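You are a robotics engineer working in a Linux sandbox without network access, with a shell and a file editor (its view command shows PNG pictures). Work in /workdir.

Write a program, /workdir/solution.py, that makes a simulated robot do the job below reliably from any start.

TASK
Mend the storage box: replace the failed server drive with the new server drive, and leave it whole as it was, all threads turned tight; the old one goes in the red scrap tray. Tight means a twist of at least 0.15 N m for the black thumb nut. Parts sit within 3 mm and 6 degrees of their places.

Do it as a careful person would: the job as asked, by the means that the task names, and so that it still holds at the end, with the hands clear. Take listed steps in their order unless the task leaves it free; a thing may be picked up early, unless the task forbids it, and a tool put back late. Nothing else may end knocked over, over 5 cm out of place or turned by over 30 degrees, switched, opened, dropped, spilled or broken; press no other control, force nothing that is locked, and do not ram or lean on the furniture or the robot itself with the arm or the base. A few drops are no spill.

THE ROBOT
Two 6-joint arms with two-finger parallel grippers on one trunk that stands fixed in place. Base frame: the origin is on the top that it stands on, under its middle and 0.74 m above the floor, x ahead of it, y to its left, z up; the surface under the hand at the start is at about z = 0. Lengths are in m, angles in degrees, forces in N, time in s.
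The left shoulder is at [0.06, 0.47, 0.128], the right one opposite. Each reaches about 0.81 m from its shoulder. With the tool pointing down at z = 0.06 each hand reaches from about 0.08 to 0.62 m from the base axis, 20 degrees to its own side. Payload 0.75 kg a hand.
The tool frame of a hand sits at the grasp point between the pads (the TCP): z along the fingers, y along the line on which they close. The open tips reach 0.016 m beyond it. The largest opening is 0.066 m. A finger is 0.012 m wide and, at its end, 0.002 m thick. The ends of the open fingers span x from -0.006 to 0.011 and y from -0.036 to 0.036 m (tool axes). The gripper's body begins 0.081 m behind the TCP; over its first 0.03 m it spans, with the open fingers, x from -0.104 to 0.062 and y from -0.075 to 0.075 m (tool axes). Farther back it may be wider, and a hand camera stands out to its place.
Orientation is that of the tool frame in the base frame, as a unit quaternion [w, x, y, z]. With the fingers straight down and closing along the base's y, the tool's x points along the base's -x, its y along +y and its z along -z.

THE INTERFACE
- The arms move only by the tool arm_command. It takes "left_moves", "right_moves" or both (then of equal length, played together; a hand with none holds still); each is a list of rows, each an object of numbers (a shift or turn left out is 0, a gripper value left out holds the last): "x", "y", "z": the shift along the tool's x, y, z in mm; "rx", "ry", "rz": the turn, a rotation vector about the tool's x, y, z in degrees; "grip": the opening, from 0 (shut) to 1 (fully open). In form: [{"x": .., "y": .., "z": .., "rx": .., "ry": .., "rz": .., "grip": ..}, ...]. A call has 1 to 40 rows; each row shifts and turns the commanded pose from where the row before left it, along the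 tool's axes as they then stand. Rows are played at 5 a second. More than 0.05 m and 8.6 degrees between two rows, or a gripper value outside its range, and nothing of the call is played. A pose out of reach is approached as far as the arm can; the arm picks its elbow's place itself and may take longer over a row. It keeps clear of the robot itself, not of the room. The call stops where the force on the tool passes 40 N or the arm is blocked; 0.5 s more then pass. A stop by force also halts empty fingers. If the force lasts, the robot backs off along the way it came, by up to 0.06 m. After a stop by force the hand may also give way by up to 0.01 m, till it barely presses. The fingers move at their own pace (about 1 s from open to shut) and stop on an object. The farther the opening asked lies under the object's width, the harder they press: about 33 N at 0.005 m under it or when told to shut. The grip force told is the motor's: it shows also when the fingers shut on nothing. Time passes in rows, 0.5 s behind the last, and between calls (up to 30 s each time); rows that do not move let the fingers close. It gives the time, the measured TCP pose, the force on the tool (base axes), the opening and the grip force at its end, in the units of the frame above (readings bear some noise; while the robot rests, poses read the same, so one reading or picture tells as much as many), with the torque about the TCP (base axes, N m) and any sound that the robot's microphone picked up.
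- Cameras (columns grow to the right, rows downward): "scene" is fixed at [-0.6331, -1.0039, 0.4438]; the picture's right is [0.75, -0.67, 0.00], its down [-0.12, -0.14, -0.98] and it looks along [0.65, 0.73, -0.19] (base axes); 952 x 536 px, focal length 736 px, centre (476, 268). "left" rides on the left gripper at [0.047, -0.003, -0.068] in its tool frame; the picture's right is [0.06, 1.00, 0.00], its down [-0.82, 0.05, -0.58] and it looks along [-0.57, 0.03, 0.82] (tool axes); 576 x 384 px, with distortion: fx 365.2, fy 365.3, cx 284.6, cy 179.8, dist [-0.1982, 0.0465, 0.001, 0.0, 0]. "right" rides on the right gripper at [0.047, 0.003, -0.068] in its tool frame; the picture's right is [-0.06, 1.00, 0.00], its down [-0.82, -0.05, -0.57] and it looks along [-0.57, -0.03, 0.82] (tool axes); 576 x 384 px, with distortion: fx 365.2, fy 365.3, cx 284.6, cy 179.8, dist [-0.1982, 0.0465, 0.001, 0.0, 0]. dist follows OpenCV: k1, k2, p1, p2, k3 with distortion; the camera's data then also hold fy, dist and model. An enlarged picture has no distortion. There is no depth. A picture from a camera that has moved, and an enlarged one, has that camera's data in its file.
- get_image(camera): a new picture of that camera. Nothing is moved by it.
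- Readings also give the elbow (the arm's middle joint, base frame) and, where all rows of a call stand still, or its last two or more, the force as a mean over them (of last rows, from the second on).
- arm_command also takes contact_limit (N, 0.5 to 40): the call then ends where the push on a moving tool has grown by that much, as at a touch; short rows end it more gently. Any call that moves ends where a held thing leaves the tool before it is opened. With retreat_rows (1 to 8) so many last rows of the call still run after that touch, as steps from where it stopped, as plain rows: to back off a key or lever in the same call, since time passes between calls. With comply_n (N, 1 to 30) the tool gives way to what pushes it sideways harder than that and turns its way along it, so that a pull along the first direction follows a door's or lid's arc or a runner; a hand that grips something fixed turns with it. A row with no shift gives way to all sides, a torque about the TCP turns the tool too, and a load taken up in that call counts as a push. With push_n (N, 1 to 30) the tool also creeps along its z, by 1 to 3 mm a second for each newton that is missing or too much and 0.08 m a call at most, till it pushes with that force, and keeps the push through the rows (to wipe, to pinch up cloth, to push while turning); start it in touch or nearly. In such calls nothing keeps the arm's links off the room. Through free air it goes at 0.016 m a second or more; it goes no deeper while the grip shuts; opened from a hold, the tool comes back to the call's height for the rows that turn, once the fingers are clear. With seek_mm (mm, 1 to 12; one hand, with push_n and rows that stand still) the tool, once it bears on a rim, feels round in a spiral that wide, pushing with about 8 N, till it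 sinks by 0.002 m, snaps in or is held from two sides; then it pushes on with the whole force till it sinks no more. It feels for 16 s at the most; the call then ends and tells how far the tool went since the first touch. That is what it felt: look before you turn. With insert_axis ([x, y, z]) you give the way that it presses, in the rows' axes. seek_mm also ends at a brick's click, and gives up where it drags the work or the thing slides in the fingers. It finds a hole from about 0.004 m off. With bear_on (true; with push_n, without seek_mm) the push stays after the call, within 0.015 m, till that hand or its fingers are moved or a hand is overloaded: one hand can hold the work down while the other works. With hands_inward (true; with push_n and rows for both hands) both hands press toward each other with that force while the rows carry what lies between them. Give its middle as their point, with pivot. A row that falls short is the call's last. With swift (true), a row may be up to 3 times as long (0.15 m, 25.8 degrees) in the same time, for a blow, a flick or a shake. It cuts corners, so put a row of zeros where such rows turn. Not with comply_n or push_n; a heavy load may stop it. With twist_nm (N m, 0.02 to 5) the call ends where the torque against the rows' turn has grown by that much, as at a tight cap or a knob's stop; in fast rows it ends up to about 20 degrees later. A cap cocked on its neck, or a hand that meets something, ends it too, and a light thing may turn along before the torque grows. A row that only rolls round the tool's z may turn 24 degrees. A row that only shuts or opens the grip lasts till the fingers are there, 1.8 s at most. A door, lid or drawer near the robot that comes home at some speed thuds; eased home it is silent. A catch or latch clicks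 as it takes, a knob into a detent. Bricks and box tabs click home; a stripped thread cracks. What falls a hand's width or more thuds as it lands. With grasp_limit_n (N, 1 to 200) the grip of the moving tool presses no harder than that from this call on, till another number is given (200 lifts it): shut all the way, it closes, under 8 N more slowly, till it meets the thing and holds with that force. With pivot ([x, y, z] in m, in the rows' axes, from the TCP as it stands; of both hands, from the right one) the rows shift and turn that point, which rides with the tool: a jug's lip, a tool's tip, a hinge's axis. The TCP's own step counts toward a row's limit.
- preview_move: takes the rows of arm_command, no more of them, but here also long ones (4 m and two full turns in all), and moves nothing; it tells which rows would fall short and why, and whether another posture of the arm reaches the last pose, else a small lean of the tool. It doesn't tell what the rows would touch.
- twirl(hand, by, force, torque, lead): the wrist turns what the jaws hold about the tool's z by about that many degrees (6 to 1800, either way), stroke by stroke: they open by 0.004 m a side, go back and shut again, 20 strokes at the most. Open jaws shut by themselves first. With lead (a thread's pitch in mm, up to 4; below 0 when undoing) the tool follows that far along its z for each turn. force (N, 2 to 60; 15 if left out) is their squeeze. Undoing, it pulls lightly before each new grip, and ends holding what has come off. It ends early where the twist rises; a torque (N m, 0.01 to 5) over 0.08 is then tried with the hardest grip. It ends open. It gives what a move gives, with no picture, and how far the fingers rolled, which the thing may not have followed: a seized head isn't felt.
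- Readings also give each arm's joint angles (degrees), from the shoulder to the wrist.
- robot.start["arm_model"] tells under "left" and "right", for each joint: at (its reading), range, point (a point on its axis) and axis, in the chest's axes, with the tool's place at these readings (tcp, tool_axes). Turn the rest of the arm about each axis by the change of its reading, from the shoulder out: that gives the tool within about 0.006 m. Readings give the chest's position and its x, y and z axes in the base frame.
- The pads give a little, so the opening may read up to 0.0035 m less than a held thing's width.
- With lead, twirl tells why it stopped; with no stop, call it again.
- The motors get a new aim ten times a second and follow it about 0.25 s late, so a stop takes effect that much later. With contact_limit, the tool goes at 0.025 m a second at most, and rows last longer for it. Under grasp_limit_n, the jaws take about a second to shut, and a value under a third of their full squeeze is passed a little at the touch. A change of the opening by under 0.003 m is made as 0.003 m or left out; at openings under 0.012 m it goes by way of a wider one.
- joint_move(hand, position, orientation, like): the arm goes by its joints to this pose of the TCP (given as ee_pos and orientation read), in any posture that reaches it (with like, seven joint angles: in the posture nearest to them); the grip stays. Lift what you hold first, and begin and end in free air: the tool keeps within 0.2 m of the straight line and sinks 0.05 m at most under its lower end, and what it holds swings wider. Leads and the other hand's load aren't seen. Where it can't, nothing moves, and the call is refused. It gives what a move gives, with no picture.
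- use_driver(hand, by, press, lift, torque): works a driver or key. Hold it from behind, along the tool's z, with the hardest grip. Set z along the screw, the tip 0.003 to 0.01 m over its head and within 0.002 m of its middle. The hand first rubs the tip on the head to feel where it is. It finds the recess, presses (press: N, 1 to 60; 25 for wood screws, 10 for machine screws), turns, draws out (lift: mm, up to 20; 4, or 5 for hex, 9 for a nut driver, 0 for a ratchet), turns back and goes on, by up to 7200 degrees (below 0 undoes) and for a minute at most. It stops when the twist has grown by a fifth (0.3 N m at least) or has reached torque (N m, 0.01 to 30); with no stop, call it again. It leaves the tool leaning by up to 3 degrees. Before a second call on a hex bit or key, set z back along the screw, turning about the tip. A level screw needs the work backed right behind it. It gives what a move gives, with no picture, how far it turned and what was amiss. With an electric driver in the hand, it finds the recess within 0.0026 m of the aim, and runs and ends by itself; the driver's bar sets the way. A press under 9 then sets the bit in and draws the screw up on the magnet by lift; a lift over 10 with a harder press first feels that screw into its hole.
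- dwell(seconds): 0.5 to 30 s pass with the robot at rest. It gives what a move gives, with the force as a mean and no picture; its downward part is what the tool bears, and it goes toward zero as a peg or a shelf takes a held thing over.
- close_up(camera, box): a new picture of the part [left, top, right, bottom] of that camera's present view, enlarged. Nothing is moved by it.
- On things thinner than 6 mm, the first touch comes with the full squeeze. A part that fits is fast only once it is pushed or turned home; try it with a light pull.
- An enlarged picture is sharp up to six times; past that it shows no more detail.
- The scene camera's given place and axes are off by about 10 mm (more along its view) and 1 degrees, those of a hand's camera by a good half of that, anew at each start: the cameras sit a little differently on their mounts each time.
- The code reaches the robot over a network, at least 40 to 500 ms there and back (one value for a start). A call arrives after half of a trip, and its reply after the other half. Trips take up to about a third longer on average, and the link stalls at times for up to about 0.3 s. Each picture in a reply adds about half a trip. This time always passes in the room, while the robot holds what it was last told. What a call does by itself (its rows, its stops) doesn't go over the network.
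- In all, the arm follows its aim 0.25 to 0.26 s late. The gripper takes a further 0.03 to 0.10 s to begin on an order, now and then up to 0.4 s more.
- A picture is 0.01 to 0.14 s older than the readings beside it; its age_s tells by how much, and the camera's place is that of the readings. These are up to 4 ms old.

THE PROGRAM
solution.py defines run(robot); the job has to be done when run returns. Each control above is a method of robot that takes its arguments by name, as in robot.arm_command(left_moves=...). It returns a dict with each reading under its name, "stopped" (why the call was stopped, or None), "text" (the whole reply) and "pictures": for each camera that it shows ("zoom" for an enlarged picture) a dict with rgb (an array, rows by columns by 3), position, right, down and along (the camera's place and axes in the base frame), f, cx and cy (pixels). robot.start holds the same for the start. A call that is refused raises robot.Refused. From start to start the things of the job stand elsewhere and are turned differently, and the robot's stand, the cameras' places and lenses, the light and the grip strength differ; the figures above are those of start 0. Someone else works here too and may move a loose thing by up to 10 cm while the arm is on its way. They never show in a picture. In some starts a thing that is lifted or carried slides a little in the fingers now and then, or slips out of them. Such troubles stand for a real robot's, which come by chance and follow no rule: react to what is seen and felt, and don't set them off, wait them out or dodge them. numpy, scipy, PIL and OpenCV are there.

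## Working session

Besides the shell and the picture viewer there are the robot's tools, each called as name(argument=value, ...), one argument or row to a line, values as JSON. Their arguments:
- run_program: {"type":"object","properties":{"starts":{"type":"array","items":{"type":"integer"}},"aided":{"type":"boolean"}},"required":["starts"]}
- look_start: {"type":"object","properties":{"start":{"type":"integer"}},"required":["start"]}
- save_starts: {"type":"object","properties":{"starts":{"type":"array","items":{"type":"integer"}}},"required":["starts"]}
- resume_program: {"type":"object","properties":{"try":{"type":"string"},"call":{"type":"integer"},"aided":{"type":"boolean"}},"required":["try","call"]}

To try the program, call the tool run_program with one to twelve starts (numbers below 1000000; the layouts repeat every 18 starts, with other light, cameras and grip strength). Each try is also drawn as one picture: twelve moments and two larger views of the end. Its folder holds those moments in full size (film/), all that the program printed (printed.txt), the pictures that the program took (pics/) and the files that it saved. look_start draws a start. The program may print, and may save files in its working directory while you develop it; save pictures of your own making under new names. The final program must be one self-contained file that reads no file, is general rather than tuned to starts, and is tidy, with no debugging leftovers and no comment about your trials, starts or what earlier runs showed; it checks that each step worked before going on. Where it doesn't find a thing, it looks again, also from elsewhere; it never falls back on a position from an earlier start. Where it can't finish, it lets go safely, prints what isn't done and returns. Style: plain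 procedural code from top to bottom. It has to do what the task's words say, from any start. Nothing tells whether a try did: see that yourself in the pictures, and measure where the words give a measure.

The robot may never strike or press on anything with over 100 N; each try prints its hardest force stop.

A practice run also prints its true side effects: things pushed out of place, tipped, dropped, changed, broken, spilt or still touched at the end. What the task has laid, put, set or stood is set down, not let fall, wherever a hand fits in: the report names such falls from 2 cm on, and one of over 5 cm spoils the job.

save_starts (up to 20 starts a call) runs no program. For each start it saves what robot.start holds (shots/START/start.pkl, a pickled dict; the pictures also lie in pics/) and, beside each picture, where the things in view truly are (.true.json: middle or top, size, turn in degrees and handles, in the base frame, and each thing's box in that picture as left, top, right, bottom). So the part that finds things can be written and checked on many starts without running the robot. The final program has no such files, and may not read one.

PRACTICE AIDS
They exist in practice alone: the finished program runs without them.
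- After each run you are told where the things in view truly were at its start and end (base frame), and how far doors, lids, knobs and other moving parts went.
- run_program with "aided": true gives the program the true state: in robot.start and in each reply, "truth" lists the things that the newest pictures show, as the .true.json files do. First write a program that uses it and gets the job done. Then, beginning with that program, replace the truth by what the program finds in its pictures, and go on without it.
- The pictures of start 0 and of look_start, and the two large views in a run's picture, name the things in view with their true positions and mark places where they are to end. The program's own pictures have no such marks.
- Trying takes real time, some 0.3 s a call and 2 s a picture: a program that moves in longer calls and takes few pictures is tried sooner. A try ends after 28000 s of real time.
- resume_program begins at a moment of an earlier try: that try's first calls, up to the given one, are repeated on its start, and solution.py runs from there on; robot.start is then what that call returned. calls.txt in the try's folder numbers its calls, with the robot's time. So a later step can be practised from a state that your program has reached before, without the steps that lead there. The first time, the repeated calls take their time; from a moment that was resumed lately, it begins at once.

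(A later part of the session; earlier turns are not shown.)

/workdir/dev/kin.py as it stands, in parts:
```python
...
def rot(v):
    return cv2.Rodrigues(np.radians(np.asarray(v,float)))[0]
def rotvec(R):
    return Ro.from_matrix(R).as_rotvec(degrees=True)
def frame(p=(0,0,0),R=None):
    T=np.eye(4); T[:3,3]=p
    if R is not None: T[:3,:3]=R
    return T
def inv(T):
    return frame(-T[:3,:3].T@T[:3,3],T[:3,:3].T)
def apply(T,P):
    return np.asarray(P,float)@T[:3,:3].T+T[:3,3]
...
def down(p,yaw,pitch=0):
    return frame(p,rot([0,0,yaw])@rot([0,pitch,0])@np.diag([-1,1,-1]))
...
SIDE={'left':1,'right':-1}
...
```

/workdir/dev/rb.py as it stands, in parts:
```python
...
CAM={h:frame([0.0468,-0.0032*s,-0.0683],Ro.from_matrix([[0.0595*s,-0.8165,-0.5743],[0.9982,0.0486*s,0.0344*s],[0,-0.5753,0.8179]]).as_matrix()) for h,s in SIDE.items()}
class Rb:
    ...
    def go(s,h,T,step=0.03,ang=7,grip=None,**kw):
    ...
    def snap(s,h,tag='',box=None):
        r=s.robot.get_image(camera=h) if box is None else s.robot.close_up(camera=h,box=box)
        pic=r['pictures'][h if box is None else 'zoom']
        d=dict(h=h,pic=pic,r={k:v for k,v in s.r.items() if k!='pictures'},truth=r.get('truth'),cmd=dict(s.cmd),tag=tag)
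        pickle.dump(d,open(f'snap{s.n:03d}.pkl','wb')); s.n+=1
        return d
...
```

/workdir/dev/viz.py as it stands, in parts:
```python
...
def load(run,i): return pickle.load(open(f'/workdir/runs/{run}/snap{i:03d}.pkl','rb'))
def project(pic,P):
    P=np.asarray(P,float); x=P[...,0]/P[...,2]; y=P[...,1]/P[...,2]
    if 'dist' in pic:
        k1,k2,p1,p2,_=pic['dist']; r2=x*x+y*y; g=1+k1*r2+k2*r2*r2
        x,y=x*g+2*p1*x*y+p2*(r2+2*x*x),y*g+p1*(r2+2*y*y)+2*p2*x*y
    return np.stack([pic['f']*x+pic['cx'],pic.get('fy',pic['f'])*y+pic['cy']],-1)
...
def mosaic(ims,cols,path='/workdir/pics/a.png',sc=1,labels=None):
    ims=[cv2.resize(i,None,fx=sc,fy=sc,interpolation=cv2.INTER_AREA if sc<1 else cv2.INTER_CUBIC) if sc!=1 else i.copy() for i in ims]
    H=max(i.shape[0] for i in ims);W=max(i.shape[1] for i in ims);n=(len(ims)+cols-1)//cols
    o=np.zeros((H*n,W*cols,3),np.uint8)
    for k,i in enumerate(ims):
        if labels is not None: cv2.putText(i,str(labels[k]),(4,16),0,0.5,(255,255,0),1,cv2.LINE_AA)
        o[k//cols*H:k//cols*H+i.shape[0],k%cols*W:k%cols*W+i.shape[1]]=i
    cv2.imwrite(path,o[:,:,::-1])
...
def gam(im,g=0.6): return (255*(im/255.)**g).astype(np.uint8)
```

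View /workdir/pics/a.png

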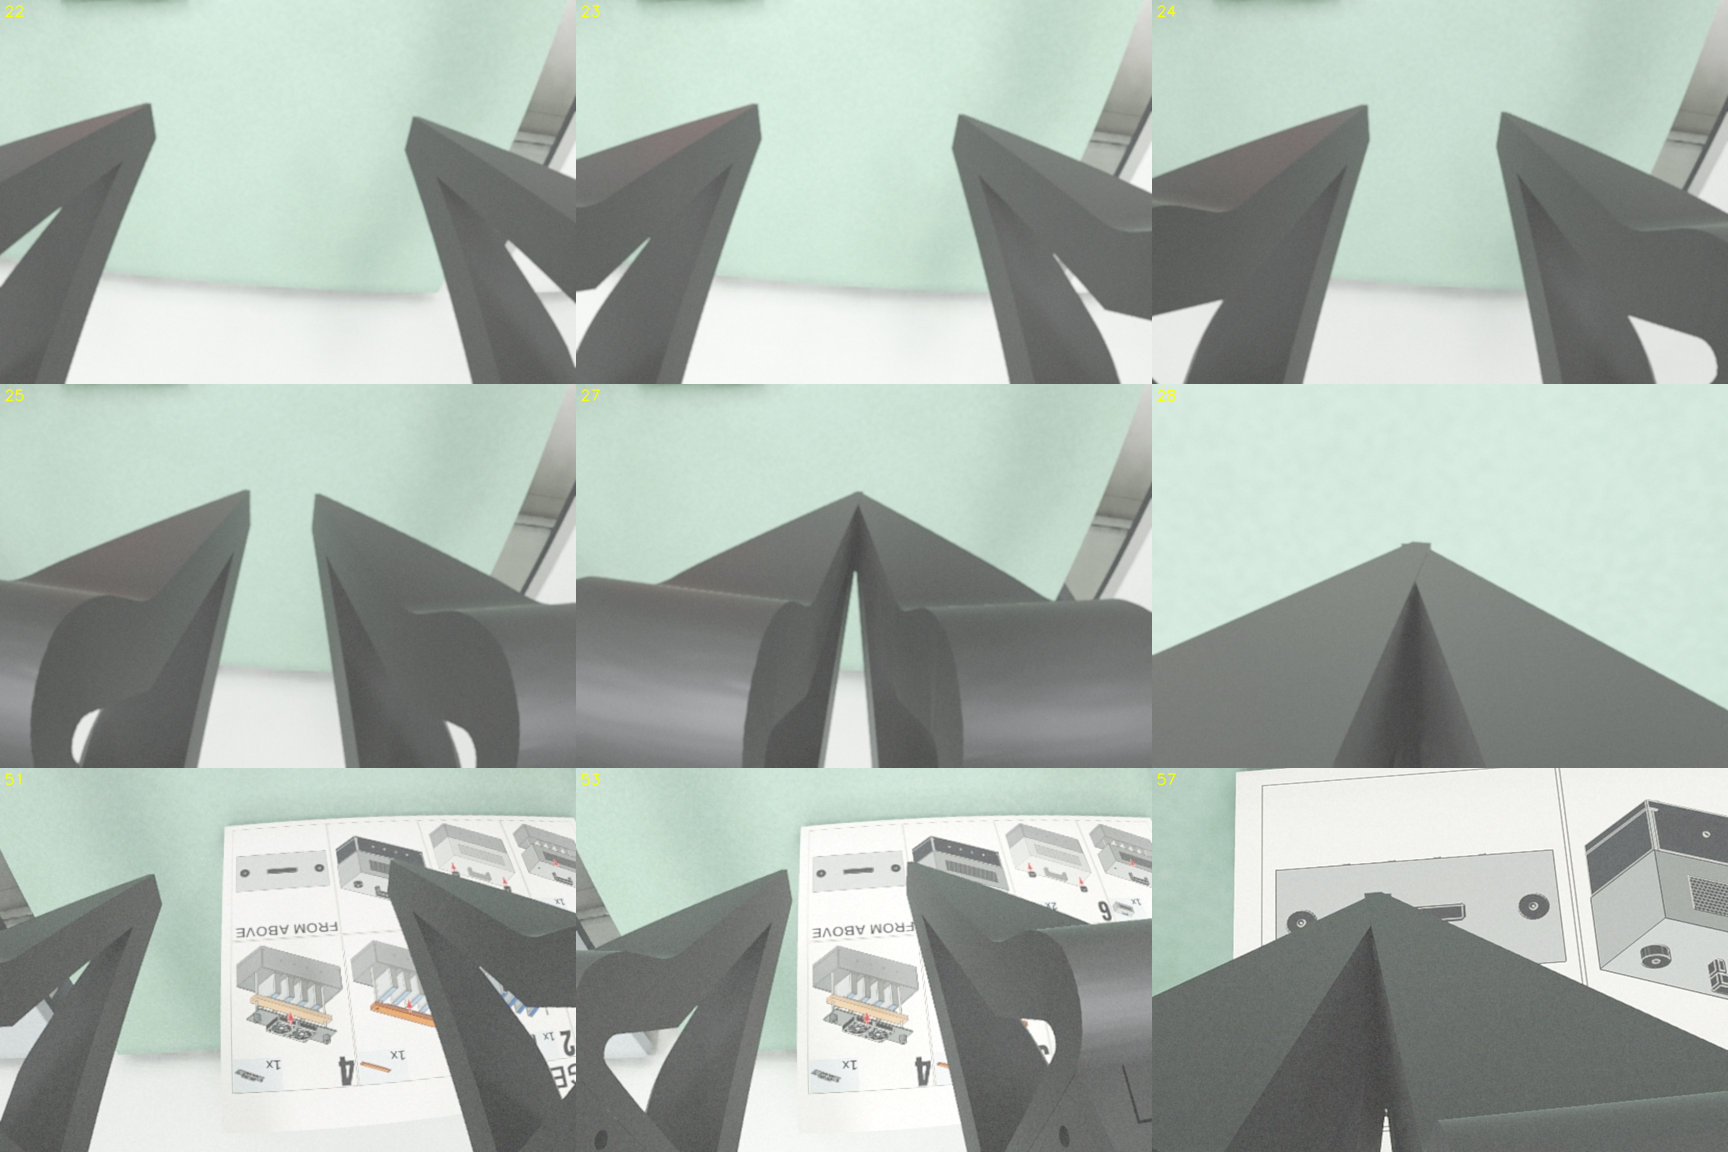

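```bash
cd /workdir; cat > dev/fit.py <<'EOF'
from kin import *
from viz import project, drawedges, mosaic, load, gam, truthpose
from rb import CAM
# solids: (kind, numbers in mm, tone); tone 0 dark .. 1 light
def box(x0,x1,y0,y1,z0,z1,tone): return ('box',np.array([x0,y0,z0,x1,y1,z1])/1000.,tone)
def cyl(x,y,r,z0,z1,tone): return ('cyl',np.array([x,y,r,z0,z1])/1000.,tone)
def disc(x,y,r,z,tone): return ('disc',np.array([x,y,r,z-0.02,z+0.02])/1000.,tone)
def cast(solids,o,d):
    """first hit of rays o+t*d: t, tone, face number"""
    n=len(d); best=np.full(n,np.inf); tone=np.full(n,0.6); face=np.full(n,-1)
    d=np.where(np.abs(d)<1e-9,1e-9,d); di=1/d
    for k,(kind,g,tn) in enumerate(solids):
        if kind=='box':
            a=(g[:3]-o)*di; b=(g[3:]-o)*di; lo=np.minimum(a,b); t0=lo.max(1); t1=np.maximum(a,b).min(1); f=lo.argmax(1)
        else:
            e=o[:2]-g[:2]; A=d[:,0]**2+d[:,1]**2; B=d[:,:2]@e; q=B*B-A*(e@e-g[2]**2); s=np.sqrt(np.maximum(q,0))
            a=(g[3]-o[2])*di[:,2]; b=(g[4]-o[2])*di[:,2]; za=np.minimum(a,b); ra=(-B-s)/A
            t0=np.maximum(za,ra); t1=np.where(q>0,np.minimum(np.maximum(a,b),(-B+s)/A),-np.inf); f=np.where(za>ra,2,3)
        m=(t0<t1)&(t0>0)&(t0<best)
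        best[m]=t0[m]; tone[m]=tn; face[m]=f[m]
    return best,tone,face
def outline(solids,o,f,gap=5,keep=None):
    """points, tangents and solid number along all edges, about gap pixels apart"""
    P=[];D=[];I=[];N=[]
    def count(mid,length,least):
        if keep is not None: return keep[len(N)]
        return int(np.clip(length*f/max(np.linalg.norm(mid-o),0.04)/gap,least,150))
    def line(p,q,k):
        n=count((p+q)/2,np.linalg.norm(q-p),1); N.append(n)
        P.append(p+np.outer((np.arange(n)+.5)/n,q-p)); D.append(np.tile((q-p)/np.linalg.norm(q-p),(n,1))); I.append(np.full(n,k))
    for k,(kind,g,tn) in enumerate(solids):
        if kind=='box':
            for a in range(3):
                b,c=(a+1)%3,(a+2)%3
                for i in (0,3):
                    for j in (0,3):
                        p=g[:3].copy(); p[b]=g[b+i]; p[c]=g[c+j]; q=p.copy(); q[a]=g[a+3]; line(p,q,k)
        else:
            for z in (g[3:] if kind=='cyl' else g[4:]):
                n=count(np.array([g[0],g[1],z]),6.28*g[2]*1.3,10); N.append(n); t=np.arange(n)*2*np.pi/n
                P.append(np.c_[g[0]+g[2]*np.cos(t),g[1]+g[2]*np.sin(t),np.full(n,z)]); D.append(np.c_[-np.sin(t),np.cos(t),np.zeros(n)]); I.append(np.full(n,k))
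            if kind=='cyl':
                e=o[:2]-g[:2]; a=np.arctan2(e[1],e[0]); b=np.arccos(min(1,g[2]/np.linalg.norm(e)))
                for t in (a-b,a+b):
                    x,y=g[0]+g[2]*np.cos(t),g[1]+g[2]*np.sin(t); line(np.array([x,y,g[3]]),np.array([x,y,g[4]]),k)
    return np.vstack(P),np.vstack(D),np.concatenate(I),N
def pixels(pic,T,P,D):
    Q=apply(T,P); u=project(pic,Q); t=project(pic,Q+1e-4*D@T[:3,:3].T)-u
    t/=np.linalg.norm(t,axis=1,keepdims=True)+1e-12
    return Q,u,np.c_[-t[:,1],t[:,0]]
def visible(pic,solids,T,others=(),mask=None,gap=5):
    Ti=inv(T); o=Ti[:3,3]
    P,D,I,N=outline(solids,o,pic['f'],gap); idx=np.arange(len(P))
    Q=apply(T,P); m=(Q[:,2]>0.02)&(np.hypot(Q[:,0],Q[:,1])<1.3*Q[:,2]); P,D,idx=P[m],D[m],idx[m]
    Q,u,n=pixels(pic,T,P,D); H,W=pic['rgb'].shape[:2]
    m=(u[:,0]>3)&(u[:,0]<W-4)&(u[:,1]>3)&(u[:,1]<H-4)
    if mask is not None: m[m]=mask[u[m,1].astype(int),u[m,0].astype(int)]==0
    P,D,Q,n,idx=P[m],D[m],Q[m],n[m],idx[m]
    side=np.c_[n,np.zeros(len(n))]*Q[:,2:]*1.2/pic['f']
    rays=np.vstack([Q,Q-side,Q+side])
    t,tone,face=cast(solids,o,rays@T[:3,:3])
    for s2,T2 in others:
        t2,tone2,face2=cast(s2,inv(T2)[:3,3],rays@T2[:3,:3]); m=t2<t
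        t[m]=t2[m]; tone[m]=tone2[m]; face[m]=face2[m]+10
    t,tone,face=t.reshape(3,-1),tone.reshape(3,-1),face.reshape(3,-1)
    dist=np.linalg.norm(Q,axis=1)
    with np.errstate(invalid='ignore'):
        m=(t[0]>1-0.0003/dist)&((tone[1]!=tone[2])|(face[1]!=face[2])|(np.abs(t[1]-t[2])*dist>0.004))
    contrast=(tone[2]-tone[1])[m]
    return dict(P=P[m],D=D[m],sign=np.sign(contrast)*(np.abs(contrast)>0.33),weight=np.where(contrast!=0,1,0.5),idx=idx[m],N=N,solid=I[idx[m]])
def channels(pic):
    if 'ch' not in pic:
        im=cv2.GaussianBlur(pic['rgb'].astype(np.float32),(0,0),0.7)
        r,g,b=im[...,0],im[...,1],im[...,2]
        pic['ch']=np.dstack([0.299*r+0.587*g+0.114*b,g-(r+b)/2,0.7*(r-b)])
    return pic['ch']
def responses(pic,u,n,sign,reach):
    s=np.arange(-reach-1,reach+1.01,0.5); t=np.c_[n[:,1],-n[:,0]]; prof=0
    for k in (-1.5,0,1.5):
        xy=((u+k*t)[:,None,:]+s[None,:,None]*n[:,None,:]).astype(np.float32)
        prof=prof+cv2.remap(channels(pic),xy[...,0],xy[...,1],cv2.INTER_CUBIC,borderMode=cv2.BORDER_REPLICATE)/3
    g=(prof[:,2:]-prof[:,:-2])
    lum=np.where(sign[:,None]==0,np.abs(g[...,0]),np.maximum(g[...,0]*sign[:,None],0))
    return s[1:-1],np.sqrt(lum**2+(g[...,1]**2+g[...,2]**2)*(lum>0)*1.0)
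def candidates(pic,u,n,sign,reach,K=4):
    s,g=responses(pic,u,n,sign,reach)
    a,b,c=g[:,:-2],g[:,1:-1],g[:,2:]
    peak=np.where((b>a)&(b>=c)&(b>2.5),b,0)
    pos=s[1:-1]+0.25*(a-c)/np.minimum(a-2*b+c,-1e-6)
    o=np.argsort(-peak,axis=1)[:,:K]; r=np.arange(len(u))[:,None]
    peak=peak[r,o]
    return np.where(peak>0,pos[r,o],0),peak**2/(peak**2+64)
def nudge(x,centre):
    R=rot(x[3:]); return frame(centre-R@centre+x[:3]/1000,R)
def jacobian(pic,T,P,n,centre,axes=None):
    u=project(pic,apply(T,P)); J=[]
    for e in np.eye(6)*1e-3:
        J.append(((project(pic,apply(T@nudge(e,centre),P))-u)*n).sum(1)*1e3)
    return u,np.array(J).T
def offset(T0,T,centre):
    M=inv(T0)@T; return np.r_[(apply(M,centre)-centre)*1000,rotvec(M[:3,:3])]
def fit(pic,solids,T0,sd,others=(),mask=None,start=None,stages=((24,9),(12,4),(6,2),(3,0.8)),centre=None):
    T=T0 if start is None else start; W0=np.diag(1/np.asarray(sd,float)**2)
    for reach,sig in stages:
        v=visible(pic,solids,T,others,mask); P=v['P']
        if len(P)<10: return None
        c=P.mean(0) if centre is None else centre
        _,u0,n=pixels(pic,T,P,v['D'])
        pos,st=candidates(pic,u0,n,v['sign'],reach)
        for it in range(6):
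            sg=sig*(1.5 if it<2 else 1)
            u,J=jacobian(pic,T,P,n,c); e=pos-((u-u0)*n).sum(1)[:,None]
            p=st*np.exp(-0.5*(e/sg)**2); w=p/(p.sum(1,keepdims=True)+0.15)*v['weight'][:,None]
            ws=w.sum(1); var=6*sg**2
            Hs=(J.T*ws)@J/var
            x=np.linalg.solve(Hs+W0,J.T@(w*e).sum(1)/var-W0@offset(T0,T,c))
            T=T@nudge(x,c)
    k=p.argmax(1); r=np.arange(len(P))
    good=p.max(1)>0.15
    v.update(T=T,H=Hs,centre=c,n=n,obs=u0+pos[r,k][:,None]*n,w=ws,good=good,score=(good*v['weight']).sum()/v['weight'].sum(),rms=np.sqrt(np.mean(e[r,k][good]**2)),u=u)
    return v
def show(pic,v,sc=1,g=1):
    im=cv2.resize(gam(pic['rgb'],g),None,fx=sc,fy=sc,interpolation=cv2.INTER_CUBIC)
    if v is None: return im
    for u,ok in zip(v['u'],v['good']):
        cv2.circle(im,tuple(int(a) for a in np.round(((u+.5)*sc-.5)*4)),4,(0,255,0) if ok else (255,0,255),-1,cv2.LINE_AA,2)
    return im
FINGER=np.array([[14,22,-30],[10.4,0.6,13.6],[1,0,13.7],[-12,1.6,-35]],float)
def fingermask(pic,K,w,grow=5):
    m=np.zeros(pic['rgb'].shape[:2],np.uint8)
    for s in (1,-1):
        A,B,C,D=FINGER
        pts=np.array([A,B,C,D,D+(D-C)*0.5,[-10,60,-60],[20,60,-50],[20,45,-32],A])
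        pts=np.vstack([np.linspace(a,b,12) for a,b in zip(pts[:-1],pts[1:])])/1000
        pts[:,1]=s*(pts[:,1]+w/2)
        Q=apply(inv(K),pts); Q[:,2]=np.maximum(Q[:,2],np.hypot(Q[:,0],Q[:,1])/1.5)
        cv2.fillPoly(m,[np.round(project(pic,Q)).astype(np.int32)],1)
    return cv2.dilate(m,np.ones((2*grow+1,2*grow+1),np.uint8))
EOF
cat > dev/t_finger.py <<'EOF'
from fit import *
from scipy.optimize import least_squares
# finger edges: fit shape and per-start camera from pictures
groups=[]
for s in range(18):
    d=pickle.load(open(f'/workdir/shots/{s}/start.pkl','rb'))
    for h in SIDE: groups.append((h,[(d['pictures'][h],d[h+'_gripper_width'])],(s,h)))
for run in ['004_start0','004_start1']:
    for h,L in (('left',range(22,26)),('right',range(51,55))):
        groups.append((h,[(load(run,i)['pic'],load(run,i)['r'][h+'_gripper_width']) for i in L],(run,h)))
def pts(F,w):
    P=[];D=[];S=[]
    for s in (1,-1):
        for k,(n,a,b) in enumerate(((30,0.3,0.95),(8,0.2,0.8),(40,0.05,0.95))):
            p,q=F[k]/1000,F[k+1]/1000
            X=p+np.outer(np.linspace(a,b,n),q-p); X[:,1]=s*(X[:,1]+w/2); P.append(X); D.append(np.tile((q-p)*[1,s,1]/np.linalg.norm(q-p),(n,1))); S.append(np.full(n,s))
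    return np.vstack(P),np.vstack(D),np.concatenate(S)
F=FINGER.copy(); X=np.zeros((len(groups),6))
def KK(h,x): return CAM[h]@nudge(x,np.zeros(3))
for reach,sig in ((30,8),(20,4),(8,2),(4,1),(3,.5)):
    obs=[]
    for gi,(h,L,_) in enumerate(groups):
        for pic,w in L:
            P,D,S=pts(F,w); Q,u,n=pixels(pic,inv(KK(h,X[gi])),P,D)
            pos,st=candidates(pic,u,n,S*1.0,reach,1)
            m=(st[:,0]>0.6)&(u[:,0]>3)&(u[:,0]<572)&(u[:,1]<380)
            obs.append((gi,h,pic,w,m,(u+pos*n)[m],n[m]))
    def unpack(x):
        G=F.copy(); G[0,:2]=x[:2]; G[1]=x[2:5]; G[2]=x[5:8]; G[3,:2]=x[8:10]; return G,x[10:].reshape(-1,6)
    def res(x):
        G,Y=unpack(x); r=[]
        for gi,h,pic,w,m,o,n in obs:
            r.append(((project(pic,apply(inv(KK(h,Y[gi])),pts(G,w)[0][m]))-o)*n).sum(1)/sig)
        return np.r_[np.concatenate(r),(Y/[4,4,4,1,1,1]).ravel()*0.5]
    from scipy.sparse import lil_matrix
    x0=np.r_[F[0,:2],F[1],F[2],F[3,:2],X.ravel()]
    Sp=lil_matrix((len(res(x0)),len(x0))); k=0
    for ob in obs:
        n=ob[4].sum(); Sp[k:k+n,:10]=1; Sp[k:k+n,10+6*ob[0]:16+6*ob[0]]=1; k+=n
    for i in range(X.size): Sp[k+i,10+i]=1
    so=least_squares(res,x0,jac_sparsity=Sp,loss='cauchy',max_nfev=25,x_scale='jac'); F,X=unpack(so.x)
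    print(reach,np.median(np.abs(so.fun))*sig,F.tolist())
for g,x in zip(groups,X): print(g[2],np.round(x,2))
print(X.std(0))
EOF
cd dev; time python3 t_finger.py
```

```text
30 0.9584294986425661 [[15.819204067809226, 26.379174486349015, -30.0], [9.962244418865067, -0.004721702552503475, 13.092673070161606], [-0.9562391443023498, 0.0020941488750988724, 13.819459231195953], [-12.885374127053867, 2.1572708000292913, -35.0]]
20 0.5622811964957204 [[16.231167864480064, 26.58215464721697, -30.0], [10.018321540801619, -0.1349918202423624, 12.835012508588383], [-1.206902891022933, 0.24644236988529805, 15.194323707949545], [-13.963978333969752, 2.738657604410378, -35.0]]
8 0.42432361979407973 [[16.42392325881729, 26.445803739409904, -30.0], [10.023624342670061, -0.2582557370955694, 12.965646008996874], [-1.3004677389864556, 0.32360435748843336, 14.58125953968898], [-14.747050338393818, 3.1709781544618787, -35.0]]
4 0.34933149804221886 [[16.501804717534757, 26.401080035730935, -30.0], [10.005562162239361, -0.24672412265025387, 12.953004826866007], [-1.295297594750505, 0.33747949390546017, 14.432283301016003], [-15.143560771857423, 3.3589968441442273, -35.0]]
3 0.3027829067439506 [[16.550370712010107, 26.33628073378172, -30.0], [9.980200414327667, -0.23014163242395483, 12.95576038260224], [-1.271820620035495, 0.3299361354098677, 14.43792270313039], [-15.298106333677872, 3.4331134827798957, -35.0]]
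(0, 'left') [ 1.06  1.21 -0.08 -0.18  0.16  0.17]
(0, 'right') [  1.86   3.77 -10.12  -1.63   0.69   0.15]
(1, 'left') [-0.11 -1.93  2.34 -0.01 -0.13  0.35]
(1, 'right') [-0.48  2.85  7.04 -0.42 -0.04 -0.1 ]
(2, 'left') [0. 0. 0. 0. 0. 0.]
(2, 'right') [0. 0. 0. 0. 0. 0.]
(3, 'left') [ 0.08  0.7   2.01 -0.42  0.07 -0.06]
(3, 'right') [ 1.84 -5.64 -1.82  1.27  0.73  0.23]
(4, 'left') [-0.13  2.89  8.34  0.81 -0.12 -0.36]
(4, 'right') [ 1.74  2.29 -7.81 -1.07  0.45  0.07]
(5, 'left') [ -0.95   0.68 -12.69  -0.57  -0.45   1.1 ]
(5, 'right') [-2.02  2.88  3.92 -0.92 -0.99  0.23]
(6, 'left') [-0.28  3.6   4.85 -1.23  0.29 -1.22]
(6, 'right') [-4.35 -0.23 -4.1   0.07 -1.64 -0.23]
(7, 'left') [ 1.89 -2.16  1.73  1.7   0.95  0.32]
(7, 'right') [ 0.53 -0.35  0.32 -0.01  0.2   0.42]
(8, 'left') [ 1.2   2.71 -3.47 -1.36  0.51  0.35]
(8, 'right') [ 0.46 -4.23  2.01  0.72  0.36  0.28]
(9, 'left') [ 0.16  0.95 -8.96 -0.54  0.05 -0.14]
(9, 'right') [ 2.33  1.36  4.98 -0.34  0.81 -0.12]
(10, 'left') [ 2.48 -1.97 -3.03  0.66  1.74 -1.4 ]
(10, 'right') [-0.41  0.51  3.7  -0.1  -0.    0.43]
(11, 'left') [ 1.87 -1.43 -5.11  0.32  0.82 -0.44]
(11, 'right') [ 2.25  0.29 -2.61  0.1   0.72  0.32]
(12, 'left') [ 3.31  2.05 -6.17 -0.19  1.32 -0.52]
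(12, 'right') [ 1.02  1.52 -3.77 -0.55  0.49  0.11]
(13, 'left') [ 1.46  5.07 -7.72 -1.3   0.73  0.04]
(13, 'right') [ 3.45  0.01 -0.95 -0.28  1.84 -1.66]
(14, 'left') [ 2.52  0.05  2.47 -0.    0.76 -0.36]
(14, 'right') [ 2.59 -3.34  0.21  1.04  1.27 -0.42]
(15, 'left') [-0.58 -1.68 -2.69  0.58 -0.12  0.68]
(15, 'right') [ 0.64  0.04  0.39 -0.19  0.38 -0.12]
(16, 'left') [  1.93  -3.96 -10.75   0.63   1.2   -0.18]
(16, 'right') [ 4.01  1.    0.66 -0.86  0.66  0.6 ]
(17, 'left') [ 4.18 -1.35 -3.1   0.19  2.05 -1.45]
(17, 'right') [-0.26  1.43 -0.07 -0.61  0.16 -0.35]
('004_start0', 'left') [ 0.85  1.03  0.14 -0.24  0.33  0.22]
('004_start0', 'right') [  1.8    3.48 -10.05  -1.81   0.71   0.1 ]
('004_start1', 'left') [-0.14 -1.54  2.38  0.26 -0.12  0.33]
('004_start1', 'right') [-0.31  2.71  7.09 -0.53 -0.17 -0.13]
[1.6382 2.3348 5.0922 0.7561 0.6973 0.5607]
real	0m22.597s
user	0m22.370s
sys	0m0.288s
```

```bash
cd /workdir/dev; python3 -c "
from fit import *
ims=[];L=[]
for s in [2,9,15,16]:
    d=pickle.load(open(f'/workdir/shots/{s}/start.pkl','rb'))
    for c in ['scene','left','right']:
        im=d['pictures'][c]['rgb']; print(s,c,im.mean((0,1)),im.max(),im.std()); ims.append(cv2.resize(im,(432,288))); L.append((s,c))
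mosaic(ims,3,labels=L)
"

```

```text
2 scene [20.948  21.2909 21.4664] 29 1.7174711810250591
2 left [20.3159 20.6555 20.7161] 25 1.0688476657822086
2 right [22.6699 23.0705 23.5028] 180 2.053610551328818
9 scene [ 95.124  115.4605 112.0037] 255 50.028410441279206
9 left [ 98.0586 120.8439 110.983 ] 213 52.985947124066726
9 right [ 97.3793 108.1664  96.7583] 219 53.440288483886086
15 scene [107.9744 117.0267 110.2905] 238 52.85176277171751
15 left [ 95.4205 103.4403  93.1031] 220 49.43834340161422
15 right [ 98.404  115.6524  96.1045] 239 54.11030083311009
16 scene [156.3697 165.5629 146.2006] 255 57.1043508431924
16 left [119.0401 130.8848 111.9341] 220 56.653357758263674
16 right [123.5837 133.1942 114.3806] 248 67.00080151817006
```

View /workdir/pics/a.png

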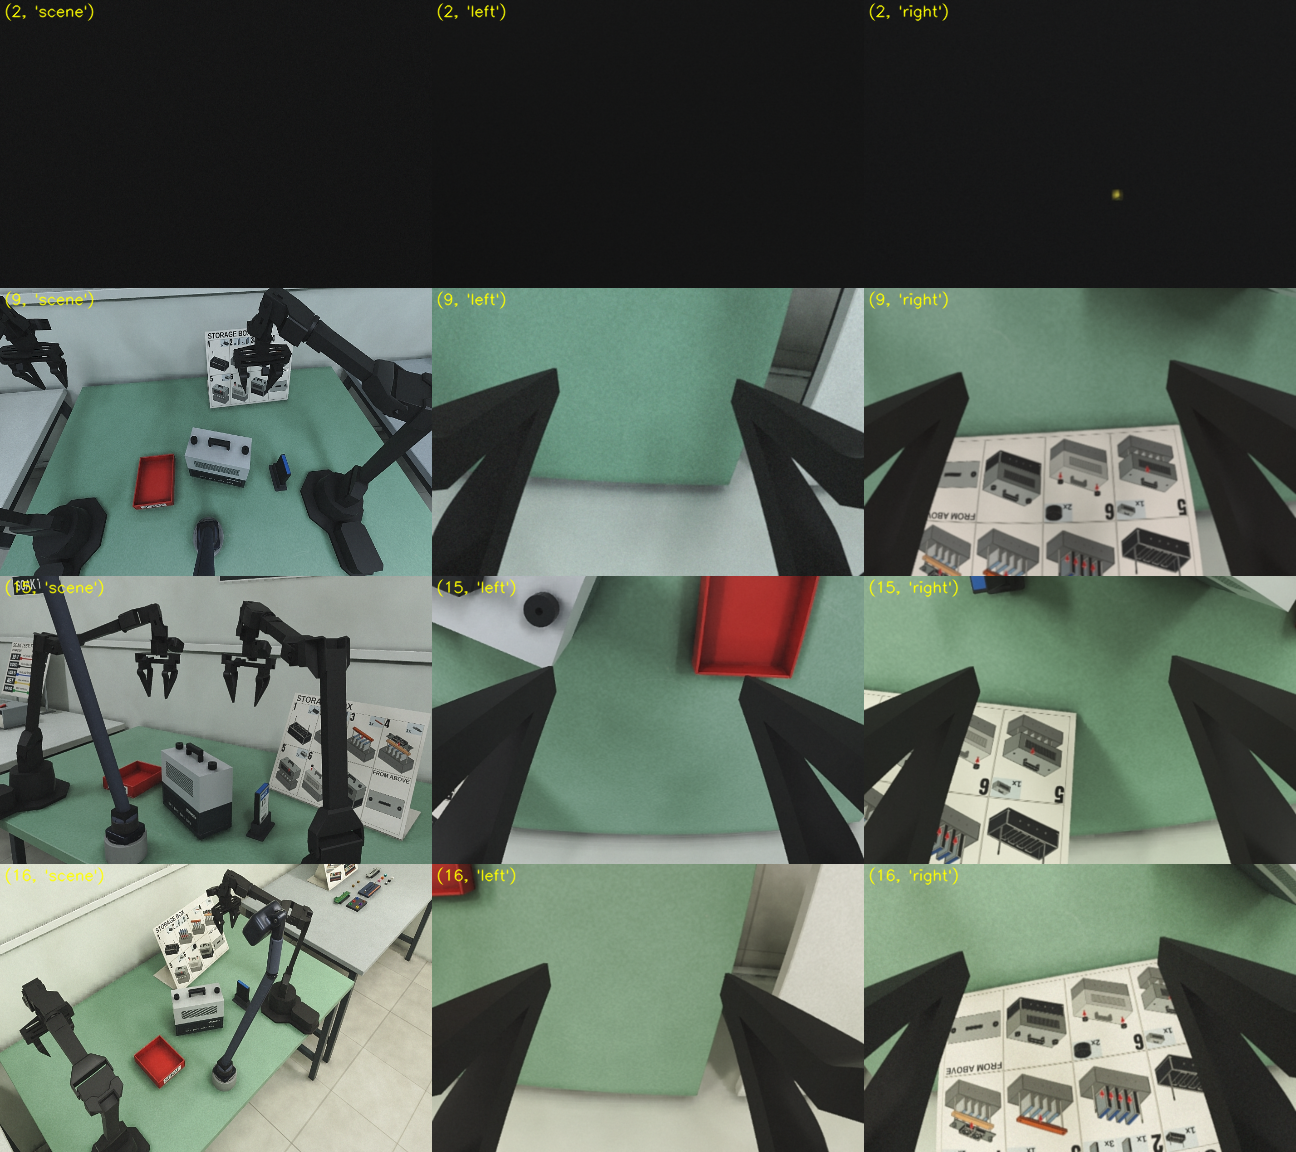

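save_starts(
  starts=[20,38,56,18,19,21,22,23,24,25,26,27,28,29,30,31,32,33,34,35],
)

```text
shots/20: start.pkl, pics/000_scene.true.json, pics/000_right.true.json, pics/000_left.true.json
shots/38: start.pkl, pics/000_scene.true.json, pics/000_right.true.json, pics/000_left.true.json
shots/56: start.pkl, pics/000_scene.true.json, pics/000_right.true.json, pics/000_left.true.json
shots/18: start.pkl, pics/000_scene.true.json, pics/000_right.true.json, pics/000_left.true.json
shots/19: start.pkl, pics/000_scene.true.json, pics/000_right.true.json, pics/000_left.true.json
shots/21: start.pkl, pics/000_scene.true.json, pics/000_right.true.json, pics/000_left.true.json
shots/22: start.pkl, pics/000_scene.true.json, pics/000_right.true.json, pics/000_left.true.json
shots/23: start.pkl, pics/000_scene.true.json, pics/000_right.true.json, pics/000_left.true.json
shots/24: start.pkl, pics/000_scene.true.json, pics/000_right.true.json, pics/000_left.true.json
shots/25: start.pkl, pics/000_scene.true.json, pics/000_right.true.json, pics/000_left.true.json
shots/26: start.pkl, pics/000_scene.true.json, pics/000_right.true.json, pics/000_left.true.json
shots/27: start.pkl, pics/000_scene.true.json, pics/000_right.true.json, pics/000_left.true.json
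shots/28: start.pkl, pics/000_scene.true.json, pics/000_right.true.json, pics/000_left.true.json
shots/29: start.pkl, pics/000_scene.true.json, pics/000_right.true.json, pics/000_left.true.json
shots/30: start.pkl, pics/000_scene.true.json, pics/000_right.true.json, pics/000_left.true.json
shots/31: start.pkl, pics/000_scene.true.json, pics/000_right.true.json, pics/000_left.true.json
shots/32: start.pkl, pics/000_scene.true.json, pics/000_right.true.json, pics/000_left.true.json
shots/33: start.pkl, pics/000_scene.true.json, pics/000_right.true.json, pics/000_left.true.json
shots/34: start.pkl, pics/000_scene.true.json, pics/000_right.true.json, pics/000_left.true.json
shots/35: start.pkl, pics/000_scene.true.json, pics/000_right.true.json, pics/000_left.true.json
```

```bash
cd /workdir/dev; python3 -c "
from fit import *
import json
for s in [2,20,38,56]+list(range(18,36)):
    d=pickle.load(open(f'/workdir/shots/{s}/start.pkl','rb'))
    print(s,[(round(d['pictures'][c]['rgb'].mean()),int(d['pictures'][c]['rgb'].max())) for c in ['scene','left','right']], d['right_ee_pos'], d['pictures']['scene']['position'], repr(d['text'].split('chest axes')[1][55:]))
for c in ['scene','right']: print(open(f'/workdir/shots/2/pics/000_{c}.true.json').read())
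"

```

```text
2 [(21, 29), (21, 25), (23, 180)] [0.2944, -0.4029, 0.365] [-0.8385 -0.4336  0.6903] ''
20 [(136, 255), (115, 212), (119, 239)] [0.2975, -0.2944, 0.2935] [-0.7758 -0.5379  0.717 ] ''
38 [(143, 255), (133, 250), (130, 254)] [0.2963, -0.3563, 0.3534] [-0.5435 -0.3904  0.4408] ''
56 [(125, 255), (112, 228), (110, 235)] [0.306, -0.2858, 0.3317] [-0.463  -0.5238  0.4189] ''
18 [(138, 255), (107, 195), (95, 212)] [0.2847, -0.0463, 0.291] [-0.9371 -1.1686  0.767 ] ''
19 [(128, 255), (100, 211), (90, 201)] [0.2602, -0.1263, 0.3229] [-0.8627 -0.6674  0.4257] ''
20 [(136, 255), (115, 212), (119, 239)] [0.2975, -0.2944, 0.2935] [-0.7758 -0.5379  0.717 ] ''
21 [(136, 255), (152, 255), (137, 255)] [0.3003, -0.4695, 0.3243] [-0.9252  0.6219  0.6852] ''
22 [(140, 255), (121, 251), (140, 255)] [0.2643, -0.1155, 0.2922] [-0.505   0.4834  0.4832] ''
23 [(127, 255), (115, 247), (121, 242)] [0.3043, -0.1799, 0.2924] [-0.4448  0.5036  0.405 ] ''
24 [(109, 227), (118, 246), (115, 250)] [0.2789, -0.0728, 0.2912] [-0.5953 -0.6077  0.4376] ''
25 [(134, 253), (111, 235), (111, 225)] [0.2792, -0.0703, 0.291] [-0.0305 -1.5905  0.6331] ''
26 [(153, 255), (109, 243), (109, 226)] [0.2964, -0.1932, 0.2923] [ 0.0215 -1.2709  0.5119] ''
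27 [(111, 255), (102, 248), (111, 247)] [0.2772, -0.2192, 0.2932] [-0.2343  0.7172  0.3417] ''
28 [(122, 255), (115, 217), (173, 255)] [0.3022, -0.1841, 0.2926] [-0.2952 -0.2165  1.0852] ''
29 [(142, 255), (125, 219), (129, 250)] [0.2715, -0.3187, 0.3458] [-0.8445 -0.7355  0.5984] ''
30 [(152, 255), (119, 248), (106, 231)] [0.3095, -0.1715, 0.292] [-0.7603 -1.3055  0.7835] ''
31 [(143, 255), (119, 242), (122, 250)] [0.3026, -0.1822, 0.2928] [-0.51    0.8981  0.49  ] ''
32 [(140, 255), (126, 255), (114, 234)] [0.3133, -0.1628, 0.292] [-0.7554 -0.5717  0.6659] ''
33 [(174, 255), (126, 246), (137, 255)] [0.3085, -0.1725, 0.2924] [-0.9999 -1.2094  0.461 ] ''
34 [(148, 255), (132, 239), (121, 238)] [0.3021, -0.2895, 0.2933] [-0.278   0.6798  0.7512] ''
35 [(151, 255), (126, 252), (115, 241)] [0.2621, -0.1215, 0.2923] [-0.4668  0.9312  0.6808] ''
{"time_s": 0.0, "things": [{"name": "storage box chassis", "centre": [0.211, -0.114, 0.079], "size": [0.22, 0.104, 0.157], "yaw": -58.0, "tilt": 0, "foot_top_z": [0.0, 0.157], "box": [443, 346, 581, 408]}, {"name": "storage box hood", "centre": [0.211, -0.114, 0.125], "size": [0.22, 0.104, 0.112], "yaw": -58.0, "tilt": 0, "foot_top_z": [0.068, 0.181], "box": [443, 293, 585, 376]}, {"name": "new server drive", "centre": [0.208, -0.345, 0.054], "size": [0.015, 0.07, 0.1], "yaw": -90.0, "tilt": 0, "foot_top_z": [0.004, 0.104], "box": [635, 353, 656, 415]}, {"name": "black thumb nut", "centre": [0.163, -0.038, 0.158], "size": [0.024, 0.024, 0.015], "yaw": -58.0, "tilt": 0, "foot_top_z": [0.151, 0.166], "box": [453, 304, 468, 318]}, {"name": "black thumb nut", "centre": [0.259, -0.19, 0.158], "size": [0.024, 0.024, 0.015], "yaw": -58.0, "tilt": 0, "foot_top_z": [0.151, 0.166], "box": [557, 297, 572, 310]}, {"name": "leaflet", "centre": [0.574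, -0.297, 0.133], "size": [0.42, 0.193, 0.265], "yaw": -111.0, "tilt": 0, "foot_top_z": [0.0, 0.265], "box": [541, 173, 751, 372]}]}
{"time_s": 0.0, "things": [{"name": "storage box chassis", "centre": [0.211, -0.114, 0.079], "size": [0.22, 0.104, 0.157], "yaw": -58.0, "tilt": 0, "foot_top_z": [0.0, 0.157], "box": [451, -41, 497, 12]}, {"name": "storage box hood", "centre": [0.211, -0.114, 0.125], "size": [0.22, 0.104, 0.112], "yaw": -58.0, "tilt": 0, "foot_top_z": [0.068, 0.181], "box": [477, -37, 594, 39]}, {"name": "new server drive", "centre": [0.208, -0.345, 0.054], "size": [0.015, 0.07, 0.1], "yaw": -90.0, "tilt": 0, "foot_top_z": [0.004, 0.104]}, {"name": "black thumb nut", "centre": [0.163, -0.038, 0.158], "size": [0.024, 0.024, 0.015], "yaw": -58.0, "tilt": 0, "foot_top_z": [0.151, 0.166]}, {"name": "black thumb nut", "centre": [0.259, -0.19, 0.158], "size": [0.024, 0.024, 0.015], "yaw": -58.0, "tilt": 0, "foot_top_z": [0.151, 0.166], "box": [537, -29, 570, -16]}, {"name": "leaflet", "centre": [0.574, -0.297, 0.133], "size": [0.42, 0.193, 0.265], "yaw": -111.0, "tilt": 0, "foot_top_z": [0.0, 0.265], "box": [176, 89, 517, 388]}]}
```

look_start(
  start=2,
)

```text
time: 0.0
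left_ee_pos: [0.3005, 0.4694, 0.3246]
left_orientation: [-0.007, 0.002, 1.0, 0.0]
left_contact_force: [0.7, -0.1, 0.1]
left_torque: [0.0, 0.01, 0.01]
left_gripper_width: 0.066
left_finger_force: 0.2
left_joint angles: [0.2, -19.1, 0.0, 91.0, 0.0, 109.0, 0.0]
left_elbow: [0.0181, 0.47, 0.431]
right_ee_pos: [0.2944, -0.4029, 0.365]
right_orientation: [-0.008, 0.0, 1.0, -0.002]
right_contact_force: [-0.6, -0.2, -0.1]
right_torque: [0.0, -0.01, -0.02]
right_gripper_width: 0.066
right_finger_force: 0.0
right_joint angles: [16.0, -15.4, 0.0, 79.4, 0.0, 117.0, 15.9]
right_elbow: [0.039, -0.4759, 0.4331]
chest position: [0.0002, 0.0001, 0.1277]
chest axes: [[1.0, 0.0, 0.0], [0.0, 1.0, 0.0], [0.0, 0.0, 1.0]]
pictures: runs/006_start2/pics/000_scene.png, runs/006_start2/pics/000_right.png, runs/006_start2/pics/000_left.png
```

```bash
cd /workdir; cat > solution.py <<'EOF'
import sys; sys.path.insert(0,'/workdir/dev')
from rb import *
def run(robot):
    b=Rb(robot)
    for i in range(6):
        m=[]
        for c in ('scene','left','right'):
            r=robot.get_image(camera=c); m.append(round(r['pictures'][c]['rgb'].mean()))
        print(i,b.r['time'],m,r['text'])
        if i==0: b.snap('right','dot',[500,215,576,285])
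        b.r=robot.dwell(seconds=[1,3,5,10,30,1][i])
    b.go('right',down([0.2,-0.3,0.33],40)); print(b.snap('right')['pic']['rgb'].mean())
    b.go('left',down([0.2,0.3,0.33],-40)); print(b.snap('left')['pic']['rgb'].mean())
EOF
```

```text
(no output)
```

run_program(
  starts=[2],
)

```text
start 2: the program ran to its end; ended at 68 s after 29 calls; force stops 0; side effects: none; picture: runs/007_start2/film.png
truly, at the start (base frame, m): storage box chassis middle [0.211, -0.114, 0.079], turned -58.0 degrees; storage box hood middle [0.211, -0.114, 0.125], turned -58.0 degrees; new server drive middle [0.208, -0.345, 0.054], turned -90.0 degrees; black thumb nut middle [0.163, -0.038, 0.158], turned -58.0 degrees; black thumb nut middle [0.259, -0.19, 0.158], turned -58.0 degrees; leaflet middle [0.574, -0.297, 0.133], turned -111.0 degrees
truly, at the end (base frame, m): storage box chassis middle [0.211, -0.114, 0.079], turned -58.0 degrees; storage box hood middle [0.211, -0.114, 0.125], turned -58.0 degrees; new server drive middle [0.208, -0.345, 0.054], turned -90.0 degrees; black thumb nut middle [0.163, -0.038, 0.158], turned -58.0 degrees; black thumb nut middle [0.259, -0.19, 0.158], turned -58.0 degrees; scrap tray top [0.243, 0.145, 0.004], turned -90.0 degrees; red scrap tray middle [0.243, 0.145, 0.018], turned -90.0 degrees; leaflet middle [0.574, -0.297, 0.133], turned -111.0 degrees
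0 0.0 [21, 20, 21] taken
1 3.5 [21, 22, 21] taken
2 8.6 [21, 21, 21] taken
3 15.8 [21, 22, 22] taken
4 27.9 [21, 21, 20] taken
5 60.0 [21, 21, 23] taken
21.673636730806326
19.883471076871142
```

View /workdir/runs/006_start2/pics/000_scene.png

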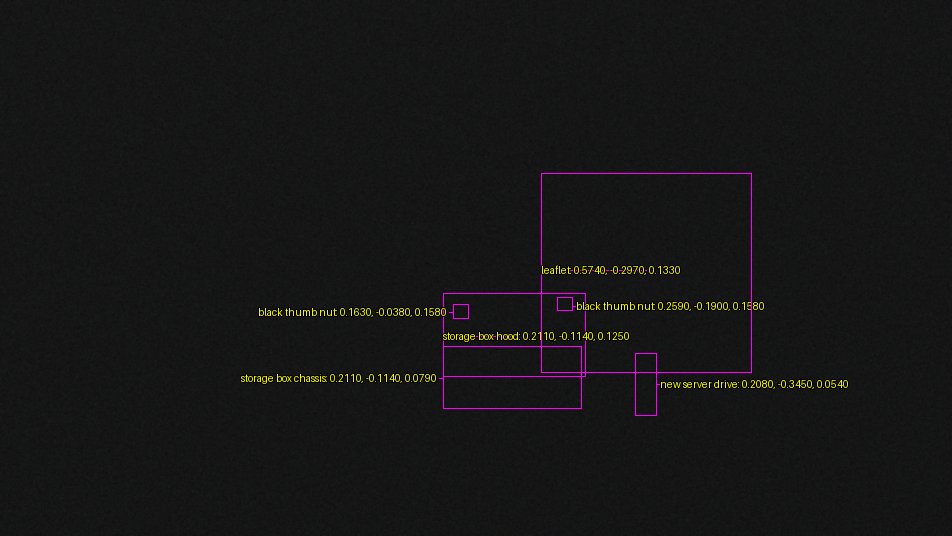

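```bash
cd /workdir/dev; python3 -c "
from fit import *
import glob
for f in sorted(glob.glob('/workdir/runs/007_start2/pics/*.png'))+sorted(glob.glob('/workdir/runs/007_start2/film/*.png')):
    im=cv2.imread(f); g=cv2.GaussianBlur(im.max(2),(0,0),1); print(f.split('/')[-1],round(im.mean()),g.max(),np.unravel_index(g.argmax(),g.shape),end=' | ')
ims=[]
for f in ['pics/000_right.png','pics/000_scene.png','film/11_68s.png']:
    im=cv2.imread('/workdir/runs/007_start2/'+f)
    if im is None: continue
    im=cv2.GaussianBlur(im.astype(np.float32),(0,0),3); im=np.clip((im-np.median(im))*40+100,0,255).astype(np.uint8); ims.append(cv2.resize(im[:,:,::-1],(480,300)))
mosaic(ims,3)
"

```

```text
000_left.png 21 24 (np.int64(0), np.int64(58)) | 000_right.png 23 165 (np.int64(259), np.int64(337)) | 000_scene.png 21 26 (np.int64(0), np.int64(412)) | 001_scene.png 21 26 (np.int64(0), np.int64(52)) | 002_left.png 20 23 (np.int64(0), np.int64(37)) | 003_right.png 21 156 (np.int64(259), np.int64(337)) | 004_zoom.png 21 24 (np.int64(24), np.int64(406)) | 006_scene.png 21 26 (np.int64(6), np.int64(835)) | 007_left.png 22 25 (np.int64(0), np.int64(113)) | 008_right.png 21 154 (np.int64(259), np.int64(337)) | 010_scene.png 21 26 (np.int64(18), np.int64(378)) | 011_left.png 21 24 (np.int64(0), np.int64(0)) | 012_right.png 21 152 (np.int64(259), np.int64(337)) | 015_scene.png 21 26 (np.int64(4), np.int64(297)) | 016_left.png 22 25 (np.int64(0), np.int64(6)) | 017_right.png 22 160 (np.int64(259), np.int64(337)) | 020_scene.png 21 25 (np.int64(0), np.int64(286)) | 021_left.png 21 25 (np.int64(4), np.int64(18)) | 022_right.png 20 147 (np.int64(259), np.int64(337)) | 025_scene.png 21 26 (np.int64(29), np.int64(898)) | 026_left.png 21 24 (np.int64(0), np.int64(42)) | 027_right.png 23 162 (np.int64(259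), np.int64(337)) | 030_right.png 22 25 (np.int64(0), np.int64(379)) | 033_left.png 20 23 (np.int64(0), np.int64(40)) | 00_0s.png 18 20 (np.int64(22), np.int64(0)) | 01_0s.png 18 20 (np.int64(22), np.int64(0)) | 02_4s.png 18 20 (np.int64(22), np.int64(0)) | 03_9s.png 18 20 (np.int64(22), np.int64(0)) | 04_16s.png 18 20 (np.int64(22), np.int64(0)) | 05_16s.png 18 20 (np.int64(22), np.int64(0)) | 06_28s.png 18 20 (np.int64(22), np.int64(0)) | 07_28s.png 18 20 (np.int64(22), np.int64(0)) | 08_60s.png 18 20 (np.int64(22), np.int64(0)) | 09_60s.png 18 20 (np.int64(22), np.int64(0)) | 10_65s.png 18 20 (np.int64(22), np.int64(0)) | 11_68s.png 18 20 (np.int64(22), np.int64(0)) | 
```

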